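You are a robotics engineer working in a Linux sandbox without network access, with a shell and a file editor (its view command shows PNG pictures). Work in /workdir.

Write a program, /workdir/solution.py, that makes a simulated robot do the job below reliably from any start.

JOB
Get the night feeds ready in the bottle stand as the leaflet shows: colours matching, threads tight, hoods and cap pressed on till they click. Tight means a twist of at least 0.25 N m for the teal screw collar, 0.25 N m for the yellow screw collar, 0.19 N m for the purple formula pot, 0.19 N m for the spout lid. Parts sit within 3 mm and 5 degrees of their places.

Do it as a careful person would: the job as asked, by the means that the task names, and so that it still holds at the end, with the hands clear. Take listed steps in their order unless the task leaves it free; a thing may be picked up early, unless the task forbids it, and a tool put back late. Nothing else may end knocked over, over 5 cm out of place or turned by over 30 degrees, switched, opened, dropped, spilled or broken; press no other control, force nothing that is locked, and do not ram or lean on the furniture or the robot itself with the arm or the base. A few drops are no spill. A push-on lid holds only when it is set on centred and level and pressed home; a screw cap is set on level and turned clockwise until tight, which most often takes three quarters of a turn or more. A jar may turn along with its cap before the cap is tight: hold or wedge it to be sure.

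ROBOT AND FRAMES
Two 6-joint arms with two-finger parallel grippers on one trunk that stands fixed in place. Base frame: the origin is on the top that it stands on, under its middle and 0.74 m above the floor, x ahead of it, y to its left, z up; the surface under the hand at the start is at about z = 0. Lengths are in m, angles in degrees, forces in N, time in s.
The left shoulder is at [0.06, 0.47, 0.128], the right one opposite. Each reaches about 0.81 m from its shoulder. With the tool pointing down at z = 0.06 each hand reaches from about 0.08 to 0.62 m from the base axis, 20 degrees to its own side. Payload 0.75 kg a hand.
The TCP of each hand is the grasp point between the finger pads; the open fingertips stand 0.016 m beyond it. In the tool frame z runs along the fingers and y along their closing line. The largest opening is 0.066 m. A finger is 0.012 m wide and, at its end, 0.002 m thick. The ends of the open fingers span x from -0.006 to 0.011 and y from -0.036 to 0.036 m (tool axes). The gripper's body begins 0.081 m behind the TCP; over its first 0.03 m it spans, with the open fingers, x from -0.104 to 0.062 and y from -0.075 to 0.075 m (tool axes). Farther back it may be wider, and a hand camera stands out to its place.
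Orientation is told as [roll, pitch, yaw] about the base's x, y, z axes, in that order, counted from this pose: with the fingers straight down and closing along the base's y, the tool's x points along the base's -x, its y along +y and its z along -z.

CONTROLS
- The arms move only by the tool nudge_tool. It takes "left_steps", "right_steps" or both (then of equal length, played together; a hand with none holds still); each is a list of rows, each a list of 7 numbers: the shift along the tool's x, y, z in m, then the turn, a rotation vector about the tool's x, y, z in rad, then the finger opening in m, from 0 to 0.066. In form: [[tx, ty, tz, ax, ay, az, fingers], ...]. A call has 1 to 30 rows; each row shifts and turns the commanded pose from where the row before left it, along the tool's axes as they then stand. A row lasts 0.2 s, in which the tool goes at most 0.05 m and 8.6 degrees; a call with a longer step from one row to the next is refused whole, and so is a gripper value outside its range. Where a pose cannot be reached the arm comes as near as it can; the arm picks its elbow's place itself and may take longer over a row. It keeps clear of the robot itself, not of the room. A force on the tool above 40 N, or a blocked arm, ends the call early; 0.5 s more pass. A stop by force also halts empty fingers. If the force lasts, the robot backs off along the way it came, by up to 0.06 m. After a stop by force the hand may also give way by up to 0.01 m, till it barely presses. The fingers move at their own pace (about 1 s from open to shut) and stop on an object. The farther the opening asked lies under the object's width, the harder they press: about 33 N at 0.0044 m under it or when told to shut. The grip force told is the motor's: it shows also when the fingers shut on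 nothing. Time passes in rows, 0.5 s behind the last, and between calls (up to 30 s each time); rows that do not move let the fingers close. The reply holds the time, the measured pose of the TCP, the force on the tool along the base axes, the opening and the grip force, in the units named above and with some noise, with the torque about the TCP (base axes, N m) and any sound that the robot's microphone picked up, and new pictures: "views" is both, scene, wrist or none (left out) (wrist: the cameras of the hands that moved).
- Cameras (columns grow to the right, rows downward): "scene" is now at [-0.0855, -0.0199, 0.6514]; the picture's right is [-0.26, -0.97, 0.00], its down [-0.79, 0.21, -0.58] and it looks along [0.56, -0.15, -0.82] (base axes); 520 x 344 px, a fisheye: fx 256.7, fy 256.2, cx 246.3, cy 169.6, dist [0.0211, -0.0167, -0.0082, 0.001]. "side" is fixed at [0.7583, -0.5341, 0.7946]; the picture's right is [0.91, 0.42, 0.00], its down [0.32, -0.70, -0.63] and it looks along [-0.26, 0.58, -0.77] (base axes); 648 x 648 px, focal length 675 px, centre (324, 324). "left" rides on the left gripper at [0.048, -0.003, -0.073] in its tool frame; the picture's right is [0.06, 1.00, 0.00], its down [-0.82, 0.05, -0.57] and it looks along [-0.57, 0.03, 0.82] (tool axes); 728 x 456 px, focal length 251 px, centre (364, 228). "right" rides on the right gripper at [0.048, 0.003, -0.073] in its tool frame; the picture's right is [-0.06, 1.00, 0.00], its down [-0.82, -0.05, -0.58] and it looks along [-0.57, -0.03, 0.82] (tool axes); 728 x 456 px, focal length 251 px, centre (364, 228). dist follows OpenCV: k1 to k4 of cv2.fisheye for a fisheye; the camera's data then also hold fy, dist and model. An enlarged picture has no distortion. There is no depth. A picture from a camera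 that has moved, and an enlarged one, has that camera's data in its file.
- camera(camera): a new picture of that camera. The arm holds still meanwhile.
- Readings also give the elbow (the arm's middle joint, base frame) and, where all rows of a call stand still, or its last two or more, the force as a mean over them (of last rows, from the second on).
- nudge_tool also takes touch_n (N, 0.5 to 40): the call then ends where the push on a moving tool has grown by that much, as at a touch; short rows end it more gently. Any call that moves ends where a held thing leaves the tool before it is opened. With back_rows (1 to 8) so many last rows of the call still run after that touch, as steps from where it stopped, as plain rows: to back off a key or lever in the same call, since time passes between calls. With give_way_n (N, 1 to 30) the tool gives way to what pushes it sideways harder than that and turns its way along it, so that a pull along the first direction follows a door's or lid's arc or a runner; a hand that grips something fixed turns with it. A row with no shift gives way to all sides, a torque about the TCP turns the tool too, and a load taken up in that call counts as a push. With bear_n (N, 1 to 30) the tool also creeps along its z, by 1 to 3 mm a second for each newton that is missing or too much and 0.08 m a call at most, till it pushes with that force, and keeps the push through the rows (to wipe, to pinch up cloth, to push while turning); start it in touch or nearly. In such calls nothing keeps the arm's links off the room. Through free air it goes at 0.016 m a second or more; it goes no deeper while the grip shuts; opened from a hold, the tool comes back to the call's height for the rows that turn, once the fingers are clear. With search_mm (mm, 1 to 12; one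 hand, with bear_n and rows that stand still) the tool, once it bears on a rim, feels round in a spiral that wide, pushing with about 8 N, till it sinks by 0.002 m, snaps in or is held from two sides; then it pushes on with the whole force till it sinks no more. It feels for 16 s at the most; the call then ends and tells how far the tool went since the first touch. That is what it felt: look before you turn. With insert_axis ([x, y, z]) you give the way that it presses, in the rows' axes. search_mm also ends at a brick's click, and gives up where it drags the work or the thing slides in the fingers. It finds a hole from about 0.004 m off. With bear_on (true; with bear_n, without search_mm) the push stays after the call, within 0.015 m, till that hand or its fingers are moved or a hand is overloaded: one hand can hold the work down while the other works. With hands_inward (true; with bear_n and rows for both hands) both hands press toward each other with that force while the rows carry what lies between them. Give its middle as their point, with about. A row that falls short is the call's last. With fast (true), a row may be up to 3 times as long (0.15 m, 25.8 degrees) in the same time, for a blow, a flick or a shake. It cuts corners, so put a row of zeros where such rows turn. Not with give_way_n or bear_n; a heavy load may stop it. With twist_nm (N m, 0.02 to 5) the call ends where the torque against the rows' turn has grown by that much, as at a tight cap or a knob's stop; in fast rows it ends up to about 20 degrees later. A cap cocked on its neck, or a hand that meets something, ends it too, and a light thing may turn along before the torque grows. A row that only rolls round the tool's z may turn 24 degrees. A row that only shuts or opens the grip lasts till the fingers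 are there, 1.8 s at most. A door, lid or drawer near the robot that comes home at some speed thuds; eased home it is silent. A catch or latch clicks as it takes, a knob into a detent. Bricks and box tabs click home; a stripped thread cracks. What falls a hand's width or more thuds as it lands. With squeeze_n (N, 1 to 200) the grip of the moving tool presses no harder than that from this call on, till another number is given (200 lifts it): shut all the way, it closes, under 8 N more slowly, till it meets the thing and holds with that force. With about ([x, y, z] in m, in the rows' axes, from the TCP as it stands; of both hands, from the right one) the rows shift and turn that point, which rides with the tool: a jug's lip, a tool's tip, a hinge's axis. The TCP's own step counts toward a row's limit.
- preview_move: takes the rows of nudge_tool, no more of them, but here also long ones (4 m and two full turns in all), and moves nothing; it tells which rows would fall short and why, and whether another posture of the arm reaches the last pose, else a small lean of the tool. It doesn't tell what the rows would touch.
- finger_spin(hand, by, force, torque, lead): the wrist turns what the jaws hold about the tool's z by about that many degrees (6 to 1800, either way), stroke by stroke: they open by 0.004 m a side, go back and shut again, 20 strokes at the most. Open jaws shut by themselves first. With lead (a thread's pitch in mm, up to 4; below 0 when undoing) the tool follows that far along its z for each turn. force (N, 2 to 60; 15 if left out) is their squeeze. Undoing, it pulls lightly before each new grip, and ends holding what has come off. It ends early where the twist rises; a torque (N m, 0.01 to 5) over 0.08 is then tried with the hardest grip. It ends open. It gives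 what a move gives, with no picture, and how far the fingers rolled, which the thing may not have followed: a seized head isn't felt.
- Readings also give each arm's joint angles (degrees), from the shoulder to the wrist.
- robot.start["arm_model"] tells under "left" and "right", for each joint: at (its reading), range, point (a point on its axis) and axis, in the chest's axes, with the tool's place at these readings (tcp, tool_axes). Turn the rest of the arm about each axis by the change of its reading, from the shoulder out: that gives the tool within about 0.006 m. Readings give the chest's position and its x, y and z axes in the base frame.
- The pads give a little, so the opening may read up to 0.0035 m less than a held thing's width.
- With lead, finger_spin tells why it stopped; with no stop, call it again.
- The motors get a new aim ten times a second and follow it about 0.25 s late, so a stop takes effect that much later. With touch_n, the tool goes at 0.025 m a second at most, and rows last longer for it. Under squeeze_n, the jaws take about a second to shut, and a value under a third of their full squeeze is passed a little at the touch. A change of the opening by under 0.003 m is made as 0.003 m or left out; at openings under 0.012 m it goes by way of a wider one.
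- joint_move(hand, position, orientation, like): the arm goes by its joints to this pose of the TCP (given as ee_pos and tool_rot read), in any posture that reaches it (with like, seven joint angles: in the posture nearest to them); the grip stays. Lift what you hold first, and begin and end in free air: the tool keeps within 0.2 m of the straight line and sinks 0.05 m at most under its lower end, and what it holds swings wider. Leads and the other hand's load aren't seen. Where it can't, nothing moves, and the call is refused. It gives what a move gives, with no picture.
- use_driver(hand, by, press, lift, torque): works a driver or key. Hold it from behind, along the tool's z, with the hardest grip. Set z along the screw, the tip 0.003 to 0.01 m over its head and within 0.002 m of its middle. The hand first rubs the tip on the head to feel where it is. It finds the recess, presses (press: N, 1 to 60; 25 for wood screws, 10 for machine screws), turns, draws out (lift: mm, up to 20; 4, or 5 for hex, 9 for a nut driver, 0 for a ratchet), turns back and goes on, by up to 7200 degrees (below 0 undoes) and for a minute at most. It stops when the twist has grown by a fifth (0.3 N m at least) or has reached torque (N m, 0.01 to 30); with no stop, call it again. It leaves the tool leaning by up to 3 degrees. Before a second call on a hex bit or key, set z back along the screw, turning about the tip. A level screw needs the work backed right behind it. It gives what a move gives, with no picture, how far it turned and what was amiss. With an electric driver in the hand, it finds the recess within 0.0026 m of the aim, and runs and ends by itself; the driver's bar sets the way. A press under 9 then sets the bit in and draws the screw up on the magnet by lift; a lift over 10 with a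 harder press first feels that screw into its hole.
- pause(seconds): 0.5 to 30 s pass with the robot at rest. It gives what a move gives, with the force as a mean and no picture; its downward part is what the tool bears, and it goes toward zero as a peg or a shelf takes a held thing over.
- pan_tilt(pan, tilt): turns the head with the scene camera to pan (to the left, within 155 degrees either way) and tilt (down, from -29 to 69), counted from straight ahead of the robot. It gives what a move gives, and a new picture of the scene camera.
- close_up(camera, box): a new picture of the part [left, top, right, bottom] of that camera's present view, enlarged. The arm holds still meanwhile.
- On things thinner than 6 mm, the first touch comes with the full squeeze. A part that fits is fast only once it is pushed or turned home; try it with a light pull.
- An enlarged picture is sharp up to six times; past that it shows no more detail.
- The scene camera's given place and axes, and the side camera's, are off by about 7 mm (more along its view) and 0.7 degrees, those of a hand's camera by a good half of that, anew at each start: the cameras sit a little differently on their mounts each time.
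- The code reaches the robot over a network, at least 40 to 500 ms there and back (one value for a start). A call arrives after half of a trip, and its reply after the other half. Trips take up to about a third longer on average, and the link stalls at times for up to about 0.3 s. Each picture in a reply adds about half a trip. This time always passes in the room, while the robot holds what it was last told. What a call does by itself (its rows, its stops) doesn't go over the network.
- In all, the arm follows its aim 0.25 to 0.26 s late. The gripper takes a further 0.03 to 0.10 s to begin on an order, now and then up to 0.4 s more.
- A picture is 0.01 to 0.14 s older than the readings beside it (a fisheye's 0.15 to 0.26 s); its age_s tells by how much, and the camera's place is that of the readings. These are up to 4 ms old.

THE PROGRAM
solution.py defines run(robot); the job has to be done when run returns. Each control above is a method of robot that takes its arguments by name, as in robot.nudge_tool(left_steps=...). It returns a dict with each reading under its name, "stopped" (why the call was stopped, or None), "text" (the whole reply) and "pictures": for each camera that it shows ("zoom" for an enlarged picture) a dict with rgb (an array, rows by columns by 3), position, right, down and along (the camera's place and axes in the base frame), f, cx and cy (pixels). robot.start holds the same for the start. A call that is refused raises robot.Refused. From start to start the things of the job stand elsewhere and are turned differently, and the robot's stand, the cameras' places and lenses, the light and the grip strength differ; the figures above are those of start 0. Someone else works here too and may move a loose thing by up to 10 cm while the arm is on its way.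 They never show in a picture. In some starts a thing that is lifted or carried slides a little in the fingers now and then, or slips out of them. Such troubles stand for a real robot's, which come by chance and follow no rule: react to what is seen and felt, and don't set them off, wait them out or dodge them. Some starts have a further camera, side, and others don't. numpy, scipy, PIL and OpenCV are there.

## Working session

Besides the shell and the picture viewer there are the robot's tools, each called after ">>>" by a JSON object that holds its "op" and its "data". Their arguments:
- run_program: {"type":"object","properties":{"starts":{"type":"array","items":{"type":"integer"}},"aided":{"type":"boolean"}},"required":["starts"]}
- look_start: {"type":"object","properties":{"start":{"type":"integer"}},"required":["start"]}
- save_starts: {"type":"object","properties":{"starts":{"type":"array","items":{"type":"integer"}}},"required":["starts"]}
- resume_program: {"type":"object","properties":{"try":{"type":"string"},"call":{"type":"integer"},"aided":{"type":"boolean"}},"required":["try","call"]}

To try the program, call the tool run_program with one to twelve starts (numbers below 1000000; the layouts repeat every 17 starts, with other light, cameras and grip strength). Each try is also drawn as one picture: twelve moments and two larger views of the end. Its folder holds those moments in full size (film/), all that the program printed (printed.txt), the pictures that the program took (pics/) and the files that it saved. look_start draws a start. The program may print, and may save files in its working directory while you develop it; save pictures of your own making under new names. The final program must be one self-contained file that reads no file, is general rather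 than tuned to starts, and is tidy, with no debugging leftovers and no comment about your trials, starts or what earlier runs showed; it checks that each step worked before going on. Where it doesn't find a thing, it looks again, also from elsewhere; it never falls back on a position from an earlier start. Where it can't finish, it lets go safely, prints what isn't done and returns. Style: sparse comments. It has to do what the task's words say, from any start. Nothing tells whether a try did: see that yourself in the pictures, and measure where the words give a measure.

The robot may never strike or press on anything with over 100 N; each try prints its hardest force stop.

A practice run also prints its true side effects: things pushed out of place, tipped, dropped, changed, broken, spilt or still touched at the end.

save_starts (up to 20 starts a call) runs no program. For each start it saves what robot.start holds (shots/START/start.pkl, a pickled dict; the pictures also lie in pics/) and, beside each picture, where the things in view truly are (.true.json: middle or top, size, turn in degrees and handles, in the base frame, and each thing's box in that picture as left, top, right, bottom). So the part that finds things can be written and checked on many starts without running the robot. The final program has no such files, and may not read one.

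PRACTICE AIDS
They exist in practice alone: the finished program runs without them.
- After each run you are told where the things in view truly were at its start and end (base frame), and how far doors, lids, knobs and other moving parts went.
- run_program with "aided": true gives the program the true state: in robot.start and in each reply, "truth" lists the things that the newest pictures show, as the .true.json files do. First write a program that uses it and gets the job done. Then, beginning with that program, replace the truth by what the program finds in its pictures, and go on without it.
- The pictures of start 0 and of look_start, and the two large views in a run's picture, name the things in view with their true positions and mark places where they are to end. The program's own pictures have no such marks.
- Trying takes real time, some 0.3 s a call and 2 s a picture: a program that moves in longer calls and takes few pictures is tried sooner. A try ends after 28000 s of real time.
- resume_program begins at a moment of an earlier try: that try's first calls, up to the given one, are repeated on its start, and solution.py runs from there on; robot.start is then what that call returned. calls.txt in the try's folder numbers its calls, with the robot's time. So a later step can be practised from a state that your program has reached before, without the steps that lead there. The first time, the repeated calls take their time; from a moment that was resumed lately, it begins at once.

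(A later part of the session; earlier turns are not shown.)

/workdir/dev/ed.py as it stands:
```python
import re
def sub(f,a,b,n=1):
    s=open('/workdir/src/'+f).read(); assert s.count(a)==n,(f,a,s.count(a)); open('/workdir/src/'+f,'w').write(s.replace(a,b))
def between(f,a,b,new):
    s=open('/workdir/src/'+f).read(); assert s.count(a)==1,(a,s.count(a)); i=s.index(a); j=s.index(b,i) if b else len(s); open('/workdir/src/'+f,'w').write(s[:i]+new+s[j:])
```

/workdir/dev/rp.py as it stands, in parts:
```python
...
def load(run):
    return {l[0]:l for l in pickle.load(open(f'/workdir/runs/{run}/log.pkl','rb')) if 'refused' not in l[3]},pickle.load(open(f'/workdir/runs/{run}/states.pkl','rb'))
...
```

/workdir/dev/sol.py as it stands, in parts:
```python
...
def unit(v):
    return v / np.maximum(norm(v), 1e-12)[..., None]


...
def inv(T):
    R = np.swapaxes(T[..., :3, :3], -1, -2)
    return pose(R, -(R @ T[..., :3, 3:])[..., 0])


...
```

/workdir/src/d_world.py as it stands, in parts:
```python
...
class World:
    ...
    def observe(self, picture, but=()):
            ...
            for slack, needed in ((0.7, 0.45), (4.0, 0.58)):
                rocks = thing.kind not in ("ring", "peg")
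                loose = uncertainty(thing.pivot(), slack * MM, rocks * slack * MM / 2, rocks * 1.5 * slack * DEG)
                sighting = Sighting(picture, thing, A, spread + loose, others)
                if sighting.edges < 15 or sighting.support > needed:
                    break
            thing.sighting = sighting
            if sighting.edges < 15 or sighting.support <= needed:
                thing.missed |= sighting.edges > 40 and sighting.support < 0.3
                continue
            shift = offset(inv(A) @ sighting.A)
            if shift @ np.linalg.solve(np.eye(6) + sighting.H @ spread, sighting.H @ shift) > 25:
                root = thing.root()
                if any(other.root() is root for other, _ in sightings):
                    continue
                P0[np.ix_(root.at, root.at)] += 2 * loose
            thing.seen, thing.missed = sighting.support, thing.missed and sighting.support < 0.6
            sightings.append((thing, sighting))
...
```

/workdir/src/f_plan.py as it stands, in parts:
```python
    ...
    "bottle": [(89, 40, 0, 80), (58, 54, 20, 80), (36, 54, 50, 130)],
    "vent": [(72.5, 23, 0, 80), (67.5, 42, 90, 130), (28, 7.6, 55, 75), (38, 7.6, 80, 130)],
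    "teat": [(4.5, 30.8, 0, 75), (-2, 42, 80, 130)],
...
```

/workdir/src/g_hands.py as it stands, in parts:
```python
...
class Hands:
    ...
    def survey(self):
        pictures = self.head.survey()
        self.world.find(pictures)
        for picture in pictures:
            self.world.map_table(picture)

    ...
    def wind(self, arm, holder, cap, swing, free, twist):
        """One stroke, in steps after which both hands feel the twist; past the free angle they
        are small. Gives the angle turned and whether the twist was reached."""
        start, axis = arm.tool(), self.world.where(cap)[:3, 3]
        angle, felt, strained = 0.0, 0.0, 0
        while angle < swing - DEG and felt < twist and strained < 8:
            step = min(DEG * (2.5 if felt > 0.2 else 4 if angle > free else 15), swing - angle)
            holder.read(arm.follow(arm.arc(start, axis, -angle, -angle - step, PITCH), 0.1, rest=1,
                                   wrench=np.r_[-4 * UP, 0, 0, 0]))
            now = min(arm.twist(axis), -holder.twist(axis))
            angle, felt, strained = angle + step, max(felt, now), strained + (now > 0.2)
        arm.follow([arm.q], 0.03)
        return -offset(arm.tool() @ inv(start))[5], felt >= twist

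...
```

```bash
cd /workdir/dev && python - <<'P'
from ed import *
sub('f_plan.py','(72.5, 23, 0, 80)','(74, 23, 0, 80)')
sub('g_hands.py','strained < 8:','strained < 12:')
sub('g_hands.py','(2.5 if felt > 0.2 else','(1.7 if felt > 0.2 else')
sub('d_world.py','''                thing.missed |= sighting.edges > 40 and sighting.support < 0.3
''','''                glare = thing.kind == "bottle" and abs(unit(inv(A)[:3, 3] - thing.shape.middle)[2]) > 0.8
                thing.missed |= sighting.edges > 40 and sighting.support < 0.3 and not glare
''')
import pickle,numpy as np
ref=None
for n in range(17):
    s=pickle.load(open(f'/workdir/shots/{n}/start.pkl','rb')); m=s['arm_model']
    if n==0: print([k for k in s if 'chest' in k], type(m['left']), list(m['left'])[:6] if isinstance(m['left'],dict) else '')
    print(n,s['chest position'],[m[h]['joints'][1]['point'] if 'joints' in m[h] else '' for h in ('left','right')],list(s['pictures']),round(s['pictures']['scene']['f']),round(s['pictures']['left']['f']),end=' || ')
P
ls /workdir/runs/00[1-4]*/pics/*zoom.png /workdir/*.png 2>/dev/null | head -20
```

```text
['chest position', 'chest axes'] <class 'dict'> ['at', 'range', 'point', 'axis', 'slides', 'tcp']
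0 [0.0, -0.0002, 0.128] ['', ''] ['scene', 'right', 'left', 'side'] 257 251 || 1 [0.0002, -0.0, 0.1281] ['', ''] ['scene', 'right', 'left', 'side'] 257 251 || 2 [-0.0001, 0.0001, 0.1281] ['', ''] ['scene', 'right', 'left', 'side'] 257 251 || 3 [-0.0003, 0.0, 0.1278] ['', ''] ['scene', 'right', 'left', 'side'] 257 251 || 4 [-0.0001, 0.0, 0.128] ['', ''] ['scene', 'right', 'left', 'side'] 257 251 || 5 [0.0, 0.0, 0.1281] ['', ''] ['scene', 'right', 'left', 'side'] 257 251 || 6 [0.0001, -0.0001, 0.128] ['', ''] ['scene', 'right', 'left', 'side'] 257 251 || 7 [0.0001, -0.0, 0.1279] ['', ''] ['scene', 'right', 'left', 'side'] 257 251 || 8 [0.0001, -0.0001, 0.128] ['', ''] ['scene', 'right', 'left', 'side'] 257 251 || 9 [0.0001, -0.0002, 0.1283] ['', ''] ['scene', 'right', 'left', 'side'] 257 251 || 10 [-0.0001, -0.0, 0.128] ['', ''] ['scene', 'right', 'left', 'side'] 257 251 || 11 [0.0001, -0.0001, 0.1281] ['', ''] ['scene', 'right', 'left', 'side'] 257 251 || 12 [0.0001, -0.0, 0.1279] ['', ''] ['scene', 'right', 'left', 'side'] 257 251 || 13 [0.0002, -0.0, 0.1281] ['', ''] ['scene', 'right', 'left', 'side'] 257 251 || 14 [0.0001, -0.0001, 0.128] ['', ''] ['scene', 'right', 'left', 'side'] 257 251 || 15 [-0.0001, -0.0001, 0.1279] ['', ''] ['scene', 'right', 'left', 'side'] 257 251 || 16 [-0.0001, -0.0, 0.128] ['', ''] ['scene', 'right', 'left', 'side'] 257 251 || /workdir/runs/003_start11/pics/001_zoom.png
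/workdir/runs/004_start11/pics/001_zoom.png
/workdir/runs/004_start11/pics/002_zoom.png
/workdir/runs/004_start11/pics/003_zoom.png
/workdir/runs/004_start11/pics/004_zoom.png
/workdir/runs/004_start11/pics/005_zoom.png
/workdir/runs/004_start11/pics/006_zoom.png
/workdir/runs/004_start11/pics/007_zoom.png
/workdir/runs/004_start11/pics/008_zoom.png
```

```bash
cd /workdir; ls src dev runs | head -120; wc -l src/*
```

```text
dev:
build.sh
cal0.pkl
col.py
d1.txt
d2.txt
dry.py
e1.py
e2.py
e3.py
e3m.py
e4m.py
e5m.py
ecommon.py
ed.py
fing.py
fing2.py
fit0.py
geom.py
hm.py
j.py
j1.py
j2.py
j3.py
j4.py
kin.py
logs.py
m.png
m.py
m2.png
mc.py
mont.py
n.sh
n.txt
o0.png
o1.png
o10.png
o11.png
o12.png
o13.png
o14.png
o15.png
o2.png
o3.png
o4.png
o5.png
o6.png
o7.png
o8.png
o9.png
overview.py
pair.py
pair2.py
pair3.py
pegs.py
plot.py
ramp.py
rec.py
refine.py
rp.py
rp2.py
selfc.py
shapes0.py
side0.png
side1.png
sol.py
solrec.py
sum.sh
t.py
t1.py
t2.py
tq.py
v.py
why.py
why2.py
x1.py
x2.py
x3.py
x4.py
x5.py
x6.py
x7.py
x8.py
x9.py
xs.py
xt.py
y1.py
y2.py
yaw.py

runs:
002_start1
003_start11
004_start11
005_start11
006_start11
006_start5
007_start11
007_start15
008_start7
008_start9
009_start9
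010_start18
010_start21
010_start23
010_start24
010_start25
010_start29
010_start30
010_start33
011_start15
011_start32
012_start15
013_start15
014_start15
014_start32
015_start15
016_start15
017_start15
018_start15
  169 src/a_geometry.py
  138 src/b_shapes.py
  269 src/c_vision.py
  376 src/d_world.py
  281 src/e_arm.py
  201 src/f_plan.py
  421 src/g_hands.py
  137 src/h_job.py
 1992 total
```

```bash
cd /workdir; cat src/h_job.py
```

```text
# ---------------------------------------------------------------- the job

PARTS = {"ring": "teal pink yellow", "bottle": "teal yellow", "vent": "blue blue", "teat": "cream cream",
         "collar": "teal yellow", "hood": "teal yellow", "base pot": "pink", "top pot": "purple",
         "lid": "white", "cap": "orange", "peg": "grey grey"}
TIGHT = {"collar": 0.25, "top pot": 0.19, "lid": 0.19}
ATTEMPTS = 5

# Two hands have no room at the rings, so each jar is screwed together on the table in front.
STEPS = [("teal", "start"), ("yellow", "start"), ("yellow", "bench"), ("teal", "vent"), ("yellow", "vent"),
         ("teal", "teat"), ("yellow", "teat"), ("yellow", "collar"), ("yellow", "ring"),
         ("teal", "bench"), ("teal", "collar"), ("teal", "ring"), ("teal", "hood"), ("yellow", "hood"),
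         ("pink", "bench"), ("pink", "top pot"), ("pink", "lid"), ("pink", "ring"), ("pink", "cap")]


class Job:
    def __init__(self, robot):
        self.world = World()
        self.hands = Hands(robot, self.world)
        things = [Thing(self.world, kind, colour) for kind, colours in PARTS.items() for colour in colours.split()]
        self.jars = {thing.colour: thing for thing in things if thing.below == "ring"}
        self.started, self.benches, self.failures = set(), {}, dict.fromkeys(STEPS, 0)

    def part(self, jar, kind):
        """The part of this kind that sits on the jar."""
        return next((part for part, _ in self.world.tower(jar) if part.kind == kind), None)

    def options(self, jar, kind):
        """The things that could serve as this part of the jar."""
        if self.part(jar, kind):
            return [self.part(jar, kind)]
        return [thing for thing in self.world.things if thing.kind == kind and thing.holder is None
                and (thing.colour == jar.colour or kind in UNMATCHED)]

    def done(self, colour, kind):
        jar = self.jars[colour]
        if kind in ("start", "ring"):
            return jar.seat is not None or kind == "start" and jar in self.started
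        if kind == "bench":
            return self.done(colour, "lid" if colour == "pink" else "collar") or self.at_bench(jar)
        part = self.part(jar, kind)
        return part is not None and (part.fast or kind in ("vent", "teat"))

    def next_step(self):
        """The first step that is still to do; a jar that has been given up only goes to its ring."""
        given_up = set()
        for step in STEPS:
            if (step[0] not in given_up or step[1] == "ring") and not self.done(*step):
                if self.failures[step] < ATTEMPTS:
                    return step
                given_up.add(step[0])
        return None

    def needs(self, colour, kind):
        jar = self.jars[colour]
        kind = {"start": "ring", "bench": "top pot" if colour == "pink" else "collar"}.get(kind, kind)
        return [jar] + self.options(jar, kind)

    def at_bench(self, jar):
        if jar not in self.benches:
            return False
        T = inv(self.benches[jar]) @ self.world.where(jar)
        return norm(T[:3, 3]) < 0.015 and tilt_of(T) < 10 * DEG

    def choose(self, parts, seat):
        """Of two like parts the one to use now, so that the other is also easy to fit."""
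        seats = [other for other in self.world.known() if parts[0].fits(other) and other is not seat
                 and other.root().below == "ring" and not self.part(other, parts[0].kind)]

        def merit(part):
            pairs = [(part, seat)] + list(zip([other for other in parts if other is not part], seats))
            return sum(weight * max(self.hands.plan(*pair)[0], -20) for weight, pair in zip((1.2, 1), pairs))

        return max(parts, key=merit) if len(parts) > 1 else parts[0]

    def do(self, colour, kind):
        jar, *options = self.needs(colour, kind)
        found = [thing for thing in options if thing.T is not None]
        if jar.T is None or not found:
            raise Setback(f"the {(options[0] if jar.T is not None else jar).name} is not in sight")
        if kind in ("start", "ring"):
            self.hands.seat(jar, found[0])
            self.started.add(jar)
            return
        if kind == "bench":
            self.benches[jar] = self.hands.bench(jar, found[0])
            self.hands.carry(jar, self.benches[jar])
            if not self.at_bench(jar):
                raise Setback(f"the {jar.name} does not stand where it was put")
            return
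        if not self.part(jar, kind):
            seat = self.part(jar, found[0].below)
            for arm in self.hands.arms:
                arm.clicked = False
            self.hands.seat(self.choose([thing for thing in found if not thing.missed] or found, seat), seat)
        if kind in TIGHT:
            self.hands.screw(self.part(jar, kind), jar, TIGHT[kind])
        elif kind in ("hood", "cap"):
            self.hands.press(self.part(jar, kind))

    def recover(self, wanted):
        for _ in range(ATTEMPTS):
            try:
                self.hands.free_hands()
                self.hands.look_round(wanted)
                return
            except Setback as setback:
                print(f"While starting afresh, {setback}.")
        for arm in self.hands.arms:
            self.hands.abandon(arm)

    def work(self):
        self.recover(self.world.things)
        while step := self.next_step():
            self.hands.planner.whim = 0.7 * self.failures[step]
            wanted = self.needs(*step)
            try:
                self.do(*step)
            except Setback as setback:
                print(f"{setback}; looking again.".capitalize())
                self.failures[step] += 1
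                self.recover(wanted)
            if self.next_step() is None:
                self.recover([])

    def report(self):
        undone = [f"{kind} for the {self.jars[colour].name}" for colour, kind in STEPS
                  if kind not in ("start", "bench") and not self.done(colour, kind)]
        print("Not done: " + ", ".join(undone) + "." if undone else "The night feeds are ready.")


def run(robot):
    job = Job(robot)
    job.work()
    job.report()
```

```bash
cd /workdir; dev/build.sh m.py; cat dev/build.sh; cat dev/m.py; cat src/g_hands.py
```

```text
2113 solution.py
#!/bin/bash
# build.sh final | [RESUME="run label"] build.sh extra1.py extra2.py ...
cd /workdir; if [ "$1" = final ]; then cat src/[a-z]_*.py > solution.py; else (cat src/[a-z]_*.py dev/rec.py; for f in "$@"; do cat dev/$f; done) > solution.py; fi
if [ -n "$RESUME" ]; then python - $RESUME <<'P'
import sys,pickle,base64
l=sys.argv[2]
st=(int(l)-1,pickle.load(open(f'runs/{sys.argv[1]}/est.pkl','rb'))[int(l)]) if l.isdigit() else pickle.load(open(f'runs/{sys.argv[1]}/states.pkl','rb'))[l]
open('solution.py','a').write(f"\nSTATE={base64.b64encode(pickle.dumps(st))!r}\n"); print('resume at call',st[0])
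P
fi
cat src/[a-z]_*.py > dev/sol.py; cat src/[a-z]_*.py dev/rec.py > dev/solrec.py; python -m py_compile solution.py && rm -rf __pycache__ && wc -l solution.py
def main(robot):
    do,recover=Job.do,Job.recover; skip=[bool(STATE)]
    def do2(s,*step):
        snap(f"{step[0]}-{step[1].replace(' ','')}-{s.failures[step]}",s)
        try: do(s,*step)
        except Setback as e: note('SETBACK',step,e); raise
    def rec2(s,w):
        if skip and skip.pop(): return
        snap(f'rec{REC.n}',s); recover(s,w)
        note('RECOVERED astray',[t.name for t in s.world.astray()],'seats',[(t.name,t.seat.name) for t in s.world.known() if t.seat and not t.fast]); note('   ',report(s.world,[t for t in w if t.T is not None]))
    Job.do,Job.recover=do2,rec2
    if STATE:
        job=restore(); job.failures={s:job.failures.get(s,0) for s in STEPS}; job.hands.head.whole=None
        for t in job.world.things: t.below,t.touch,t.rest,t.home=SEATS.get(t.kind,(None,0,0,0))
        if FIRST: FIRST(job)
    else: job=Job(robot)
    job.work(); job.report()
FIRST=None


# ---------------------------------------------------------------- handling

SQUEEZE = {"teat": 3, "vent": 15, "hood": 13}
HARDEST = 200
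FREE_TURN, MOST_TURN, TWIST_MARGIN = 670 * DEG, 1200 * DEG, 0.13
BENCH = np.array([0.39, 0.01, 0.0])

# Left arm poses (x, y, z, azimuth, tilt) from which its camera overlooks its half of the table.
HOME = (0.36, 0.55, 0.28, 15, 10)
LOOKOUTS = [(0.37, 0.34, 0.22, -22, 0), (0.45, 0.20, 0.24, -50, 30), (0.44, 0.10, 0.26, -70, 25),
            (0.52, 0.32, 0.22, -10, 20)]


class Hands:
    def __init__(self, robot, world):
        self.world, self.head = world, Head(robot, world)
        self.arms = [Arm(robot, world, hand) for hand in ("left", "right")]
        self.arms[0].other, self.arms[1].other = self.arms[::-1]
        self.planner = Planner(world, self.arms)

    def travel(self, arm, q):
        arm.resync()
        gap = arm.gap if arm.held else max(arm.gap, arm.opening)
        for margin in (0.022, 0.013, 0.006):
            path = self.planner.route(arm, q, gap, margin)
            if path is not None:
                return arm.follow(path, 0.11 if arm.held else 0.16)
        raise Setback(f"the {arm.hand} arm has no clear way")

    def park(self, arm):
        if np.abs(arm.q - arm.posture(*HOME)).max() > 5 * DEG:
            self.travel(arm, arm.posture(*HOME))

    def watch(self, thing):
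        """A look from the head, which sees what a hand hides from its own camera."""
        picture = Picture(self.head.zoom(self.world.where(thing)[:3, 3], 13 * DEG), self.head)
        for arm in self.arms:
            arm.cover(picture)
        self.world.observe(picture)

    def survey(self):
        pictures = self.head.survey()
        self.world.find(pictures)
        for picture in pictures:
            self.world.map_table(picture)

    def look_round(self, wanted):
        """Looks from the head, and then from the hands while they are uncalibrated or a wanted thing is astray."""
        for arm in self.arms:
            self.park(arm)
        self.survey()
        for arm in self.arms[::-1]:
            for lookout in LOOKOUTS:
                if arm.outlooks < 2 or set(wanted) & set(self.world.astray()):
                    self.travel(arm, arm.posture(*lookout))
                    arm.outlooks += arm.outlooks > 0 or arm.calibrate()
                    self.world.find([arm.shoot()])
            self.park(arm)

    @staticmethod
    def settle(arm, T, point, across, up, tries=4):
        """Brings the tool to T, so that the point is right within these distances."""
        slack = np.array([across, across, up, 1.5 * DEG, 1.5 * DEG, 4 * DEG])
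        carried = apply(inv(arm.tool()), point[None])
        for _ in range(tries):
            point = apply(arm.tool(), carried)[0]
            if norm(arm.miss(T, point, slack)) < 1.2:
                break
            arm.trim_to(T, point, 0.6 * slack)

    def rise_for(self, thing, T):
        """How far a thing at T must go up to be clear of what it sits in or on."""
        tower = [part for part, _ in self.world.tower(thing)]
        tops = [self.world.where(t)[2, 3] + t.shape.height for t in self.world.column(T) if t not in tower]
        return max(max(tops, default=0) - T[2, 3] + 0.012, 0.03)

    def in_sight(self, thing):
        return any(part.seen for part, _ in self.world.tower(thing.root()))

    def miss(self, thing, picture):
        thing.root().missed = True
        self.world.find([picture])
        raise Setback(f"the {thing.name} is not where it was")

    def approach(self, arm, thing, grasp, spin):
        """Puts the open fingers round the thing."""
        def target():
            return spun(self.world.where(thing), spin) @ grasp.T

        arm.opening, arm.grasp = grasp.opening, grasp
        self.travel(arm, arm.solve(along(target(), -BACK_OFF)))
        picture = arm.look()
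        if not self.in_sight(thing):
            self.miss(thing, picture)
        arm.glide(along(target(), -0.5 * BACK_OFF), 0.06)
        picture = arm.look()
        if not self.in_sight(thing) and thing.missed:
            self.miss(thing, picture)
        self.settle(arm, along(target(), -0.5 * BACK_OFF), arm.tool()[:3, 3], 2.5 * MM, 4 * MM, 2)
        arm.glide(target())
        picture = arm.look()
        if norm((target() - arm.tool())[:3, 3]) > 12 * MM or thing.missed and not self.in_sight(thing):
            self.miss(thing, picture)
        self.settle(arm, target(), arm.tool()[:3, 3], 1.5 * MM, 1.3 * MM)

    @staticmethod
    def close_on(arm, thing, force):
        width = arm.grasp.width
        arm.grip(0.0 if force == HARDEST else max(width - 11 * MM, 0), squeeze_n=force)
        if not arm.grasp.least < arm.gap < width + 3.5 * MM:
            raise Setback(f"the fingers did not close on the {thing.name}")

    def off_centre(self, arm, thing):
        """How far the thing's axis lies from the middle between the fingers, in the tool frame."""
        T = inv(arm.tool()) @ self.world.where(thing)
        return (T[:3, 3] + T[:3, 2] * ((FINGERTIP - T[:3, 3]) @ T[:3, 2])) * [0, 1, 0]

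    def take(self, arm, thing, force):
        self.close_on(arm, thing, force)
        T = moved(inv(arm.tool()) @ self.world.where(thing), -self.off_centre(arm, thing))
        self.world.put(thing, T, 0, arm)
        self.world.loosen(thing, 0.5 * MM, 0.5 * MM, DEG)
        arm.held, arm.laden, thing.seat = thing, False, None

    def pick(self, arm, thing, grasp, spin):
        rise = self.rise_for(thing, self.world.where(thing))
        self.approach(arm, thing, grasp, spin)
        self.take(arm, thing, SQUEEZE.get(thing.kind, 25))
        arm.glide(moved(arm.tool(), UP * rise), 0.05)
        arm.laden = True
        self.check_hold(arm)

    def check_hold(self, arm):
        """Sees that the thing is still in the fingers, and how far it has slid in them."""
        thing = arm.held
        self.world.loosen(thing, 0.3 * MM, 0.3 * MM, 0.7 * DEG)
        picture = arm.look()
        if arm.gap < arm.grasp.least:
            arm.lose()
            raise Setback(f"the {thing.name} slipped out")
        if not self.in_sight(thing):
            self.world.loosen(thing, 3 * MM, 4 * MM, 8 * DEG)
            self.world.observe(picture)

    def bring(self, arm, goal):
        """The tool's pose that has the held thing at the goal, turned as little as can be."""
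        return spun_like(goal, self.world.where(arm.held)) @ inv(arm.held.T)

    def let_go(self, arm):
        thing, arm.held = arm.held, None
        self.world.detach(thing, 1.5 * MM)
        arm.grip(arm.grasp.opening)

    def withdraw(self, arm, thing):
        """Backs off with the open fingers clear of the thing, which a touch would drag along."""
        arm.look()
        centred = arm.tool() @ pose(p=np.clip(self.off_centre(arm, thing), -6 * MM, 6 * MM))
        self.settle(arm, centred, arm.tool()[:3, 3], (arm.gap - arm.grasp.width) / 5, 5 * MM, 2)
        arm.glide(along(centred, -BACK_OFF), 0.06)
        arm.look()

    def lower(self, arm, spin, place):
        """Carries the held thing over its place, a seat or a pose on the table, and sets it down."""
        thing, world = arm.held, self.world
        seated = isinstance(place, Thing)

        def goal(height=0.0):
            return moved(self.goal(thing, place), UP * height)

        def settle(height, across, up, tries=4):
            self.settle(arm, self.bring(arm, goal(height)), world.where(thing)[:3, 3], across, up, tries)

        def off():
            """How far the thing is above its place, and how far beside it."""
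            shift = (world.where(thing) - goal())[:3, 3]
            return np.array([shift[2], seated * norm(shift[:2])])

        rise = self.rise_for(thing, goal())
        tool = spun(goal(rise), spin) @ arm.grasp.T
        self.travel(arm, arm.solve(spun_like(goal(rise), tool @ thing.T) @ inv(thing.T)))
        self.check_hold(arm)
        if seated and place.root().missed and not any(other.seen for other in world.column(goal())
                                                      if not other.gripped()):
            raise Setback(f"the {place.name} is not where it was")
        settle(rise, 2.5 * MM, 3 * MM)
        rim = seated * (thing.touch - thing.rest)
        for _ in range(5):
            arm.glide(self.bring(arm, goal(rim + 5 * MM)))
            self.check_hold(arm)
            if seated:
                self.watch(thing)
            settle(rim + 5 * MM, 0.8 * MM, 2.5 * MM, 6)
            for depth in [rim - 5 * MM] * (rim > 9 * MM) + [-2 * MM]:
                arm.glide(self.bring(arm, goal(depth)), 0.025)
                if off()[0] > depth + 2.5 * MM:
                    break
            before = math.inf
            while True:
                if seated and place.kind != "ring":
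                    world.loosen(place.root(), 0.7 * MM, 0, 0.1 * DEG)
                self.check_hold(arm)
                above, beside = off()
                if above < 3 * MM and above + beside < (3 if before == math.inf else 4.5) * MM:
                    return
                if above > before - 2 * MM:
                    break
                before, down = above, self.bring(arm, goal(max(above - 8 * MM, 0)))
                arm.follow([arm.solve(down)], 0.025, wrench=np.r_[-3 * UP, 0, 0, 0])
        raise Setback(f"the {thing.name} does not go down")

    def goal(self, thing, place):
        return along(self.world.where(place), thing.rest) if isinstance(place, Thing) else place

    def free_spots(self, thing, near):
        """Places on the bare table, those that are roomy and near first."""
        spots = np.mgrid[0.36:0.441:0.02, -0.3:0.301:0.02, 0:1].reshape(3, -1).T
        disc = np.mgrid[-0.05:0.051:0.005, -0.05:0.051:0.005, 0:1].reshape(3, -1).T
        disc = disc[norm(disc) < (thing.shape.bound if thing.kind == "vent" else thing.shape.radius) + 8 * MM]
        bare = self.world.bare(spots[:, None] + disc).mean(1)
        others = np.array([self.world.where(t)[:3, 3] for t in self.world.known() if t.root() is not thing])
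        room = np.minimum(cdist(spots[:, :2], others[:, :2]).min(1), 0.13)
        return spots[np.argsort(5 * norm(spots - near) - 2 * bare - 10 * room)]

    def stops(self, thing, side):
        """Poses for setting the thing down: first where both arms reach, then more to one side."""
        for near in (BENCH, BENCH + [0, math.copysign(0.2, side), 0]):
            spot = self.free_spots(thing, near)[0] - UP * TRAY_FLOOR
            yield [moved(rest, spot - [1, 1, 0] * (rest[:3, :3] @ thing.shape.middle))
                   for rest in thing.rests(False)[thing.kind == "vent"::2]]

    def plan(self, thing, place):
        """The first leg on the way to the place: merit, arm, grasp, spins, and where it ends."""
        grasps, T = self.planner.grasps(thing), self.world.where(thing)

        def tables(T):
            return [self.planner.table(arm, thing, T, grasps, self.rise_for(thing, T)) for arm in self.arms]

        def legs(firsts, lasts):
            for arm, first, last in zip(self.arms, firsts, lasts):
                merit = np.minimum(first.max(1), last.max(1)) + 0.3 * (first.max(1) + last.max(1))
                merit += [grasp.merit for grasp in grasps]
                i = merit.argmax()
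                yield merit[i], arm, grasps[i], SPINS[first[i].argmax()], SPINS[last[i].argmax()]

        picks, places = tables(T), tables(self.goal(thing, place))
        plans = [leg + (place,) for leg in legs(picks, places)]
        for rests in self.stops(thing, T[1, 3]):
            for rest in rests if max(plan[0] for plan in plans) < 11 else []:
                stops = tables(rest)
                onward = max(leg[0] for leg in legs(stops, places))
                plans += [(0.8 * min(leg[0], onward) + 0.1 * (leg[0] + onward) - 4,) + leg[1:] + (rest,)
                          for leg in legs(picks, stops)]
        return max(plans, key=lambda plan: plan[0])

    def shift(self, thing, arm, grasp, first, last, place):
        self.park(arm.other)
        self.pick(arm, thing, grasp, first)
        self.lower(arm, last, place)
        self.let_go(arm)
        self.withdraw(arm, thing)

    def make_room(self, thing):
        """Puts the nearest loose part that can be gripped aside."""
        def distance(other):
            return norm((self.world.where(other) - self.world.where(thing))[:3, 3])

        for other in sorted(self.world.known(), key=distance):
            if other.below and not (other is thing or other.holder or other.seat) and distance(other) < 0.15:
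                _, aside = self.stops(other, self.world.where(other)[1, 3])
                merit, *leg = self.plan(other, aside[0])
                if merit > -np.inf:
                    self.shift(other, *leg)
                    return

    def carry(self, thing, place):
        """Takes the thing to its place, by way of the table if need be."""
        for _ in range(4):
            merit, *leg = self.plan(thing, place)
            if merit == -np.inf:
                self.make_room(thing)
                raise Setback(f"the {thing.name} cannot be gripped where it lies")
            self.shift(thing, *leg)
            if leg[-1] is place:
                return
        raise Setback(f"the {thing.name} cannot be brought to its place")

    def seat(self, thing, seat):
        self.carry(thing, seat)
        self.sitting = inv(self.world.where(seat)) @ self.world.where(thing)
        if max(part.seen for part, _ in self.world.tower(thing)) < 0.6 or not self.world.sits(thing, seat):
            thing.missed = True
            self.world.loosen(thing, 2 * MM, 2 * MM, 4 * DEG)
            raise Setback(f"the {thing.name} does not sit on the {seat.name}")
        self.world.attach(thing, seat)

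    def bench(self, jar, cap):
        """A place on the table where one hand can hold the jar while the other turns the cap."""
        def merit(spot):
            return self.planner.pairing(jar, pose(p=spot), cap, pose(p=spot + UP * cap.rest))[0]

        return pose(p=max(self.free_spots(jar, BENCH)[:6], key=merit))

    def wind(self, arm, holder, cap, swing, free, twist):
        """One stroke, in steps after which both hands feel the twist; past the free angle they
        are small. Gives the angle turned and whether the twist was reached."""
        start, axis = arm.tool(), self.world.where(cap)[:3, 3]
        angle, felt, strained = 0.0, 0.0, 0
        while angle < swing - DEG and felt < twist and strained < 12:
            step = min(DEG * (1.7 if felt > 0.2 else 4 if angle > free else 15), swing - angle)
            holder.read(arm.follow(arm.arc(start, axis, -angle, -angle - step, PITCH), 0.1, rest=1,
                                   wrench=np.r_[-4 * UP, 0, 0, 0]))
            now = min(arm.twist(axis), -holder.twist(axis))
            angle, felt, strained = angle + step, max(felt, now), strained + (now > 0.2)
        arm.follow([arm.q], 0.03)
        return -offset(arm.tool() @ inv(start))[5], felt >= twist

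    def screw(self, cap, jar, tight):
        """One hand holds the jar; the other turns the cap, stroke by stroke, till it stalls.
        A rubbing finger feels the same, so it has to stall again at once under a fresh grip."""
        world, stalls = self.world, 0
        _, holding, turning, swing = self.planner.pairing(jar, world.where(jar), cap, world.where(cap))
        if holding is None:
            self.make_room(jar)
            raise Setback(f"there is no room to turn the {cap.name}")
        (holder, *hold), (arm, grasp, spin) = holding, turning
        heading = spun_like(pose(), spun(world.where(cap), spin))

        def target():
            return moved(heading, world.where(cap)[:3, 3] + UP * stalls * 1.5 * MM) @ grasp.T

        self.park(arm)
        self.approach(holder, jar, *hold)
        self.take(holder, jar, HARDEST)
        holder.follow([holder.q], 0.03, wrench=np.r_[-3 * UP, 0, 0, 0])
        holder.look()
        self.approach(arm, cap, grasp, spin)
        cap.turned %= MOST_TURN
        while True:
            self.close_on(arm, cap, HARDEST)
            free = -1 if stalls else FREE_TURN - cap.turned
            turned, stalled = self.wind(arm, holder, cap, swing, free, tight + TWIST_MARGIN)
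            holder.read(arm.grip(OPEN))
            cap.turned += turned
            cap.T = pose(p=UP * max(cap.T[2, 3] - PITCH * turned / math.tau, cap.home))
            world.loosen(cap, 0, 0.7 * MM, 0)
            stalls = stalled * (1 + stalls * (turned < 25 * DEG))
            if stalls == 2 or cap.turned > MOST_TURN:
                break
            holder.read(arm.follow(arm.arc(target(), world.where(cap)[:3, 3], -turned, 0), 0.14))
            arm.look()
            self.settle(arm, target(), arm.tool()[:3, 3], 1.8 * MM, 1.4 * MM, 3)
        self.withdraw(arm, cap)
        self.let_go(holder)
        self.withdraw(holder, jar)
        if stalls < 2 or cap.T[2, 3] > cap.home + 2 * MM:
            raise Setback(f"the {cap.name} does not screw home")
        for part, _ in world.tower(jar)[1:]:
            part.fast = True

    def press(self, cap):
        """Presses a cap down with the shut fingers, harder and harder, till it clicks."""
        pokes = [Poke(cap.shape.height + 5 * MM, angle * DEG) for angle in range(20, 56, 5)]
        merits = np.array([self.planner.table(arm, cap, self.world.where(cap), pokes, 0) for arm in self.arms])
        merits += np.array([poke.merit for poke in pokes])[:, None]
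        if merits.max() == -np.inf:
            raise Setback(f"there is no room to press the {cap.name}")
        i, j, k = np.unravel_index(merits.argmax(), merits.shape)
        arm, cap.fast = self.arms[i], any(arm.clicked for arm in self.arms)
        if cap.fast:
            return
        self.park(arm.other)
        self.approach(arm, cap, pokes[j], SPINS[k])
        over = spun(self.world.where(cap), SPINS[k]) @ pokes[j].T
        for force in (4, 10, 16, 22, 28, 33):
            if not arm.clicked:
                arm.follow(arm.line(moved(over, -UP * 6 * MM)), 0.02, rest=3, wrench=np.r_[-force * UP, 0, 0, 0])
        cap.fast = arm.clicked
        arm.follow([arm.q], 0.03)
        arm.glide(moved(over, UP * 0.02))
        self.world.loosen(cap, 0, MM, 0)
        arm.look()
        if not cap.fast:
            raise Setback(f"the {cap.name} does not click")

    def back_away(self, arm):
        """Takes the hand, with what it holds, the clearest short way out of where it is."""
        T, gap = arm.tool(), max(arm.gap, arm.opening)
        ways = [arm.line(moved(T, BACK_OFF * unit(up * UP - back * T[:3, 2])))
                for back, up in ([(0, 1)] if arm.held else [(1, 0), (1, 0.5), (0, 1)])]
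        ways = [way for way in ways if leeway(way).min() > -6 * DEG]
        if ways and self.planner.clearance(arm, arm.q[None], gap, laden=bool(arm.held))[0] < 0.025:
            arm.follow(max(ways, key=lambda way: self.planner.clearance(arm, way, gap).mean()), 0.04)

    def free_hands(self):
        """Leaves both hands empty: what one holds in the air is first set down on the table."""
        for arm in sorted(self.arms, key=lambda arm: arm.held is not None):
            thing, arm.trim = arm.held, 0.3 * arm.trim
            if thing and arm.laden:
                self.back_away(arm)
                options = [(self.planner.table(arm, thing, rest, [arm.grasp], 0.03)[0], rest)
                           for rests in self.stops(thing, arm.sign) for rest in rests]
                merits, rest = max(options, key=lambda option: option[0].max())
                self.lower(arm, SPINS[merits.argmax()], rest)
            if thing:
                self.let_go(arm)
                self.withdraw(arm, thing)
            elif arm.grasp and arm.gap < arm.grasp.opening - 3 * MM:
                arm.grip(arm.grasp.opening)
            self.back_away(arm)

    def abandon(self, arm):
        """The last resort: straight down with the held thing till it touches, and the fingers open."""
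        if arm.held:
            with suppress(Setback):
                arm.glide(moved(arm.tool(), -UP * self.world.where(arm.held)[2, 3]), 0.025, touch_n=8)
        with suppress(Setback):
            if arm.held:
                self.let_go(arm)
            self.back_away(arm)
```

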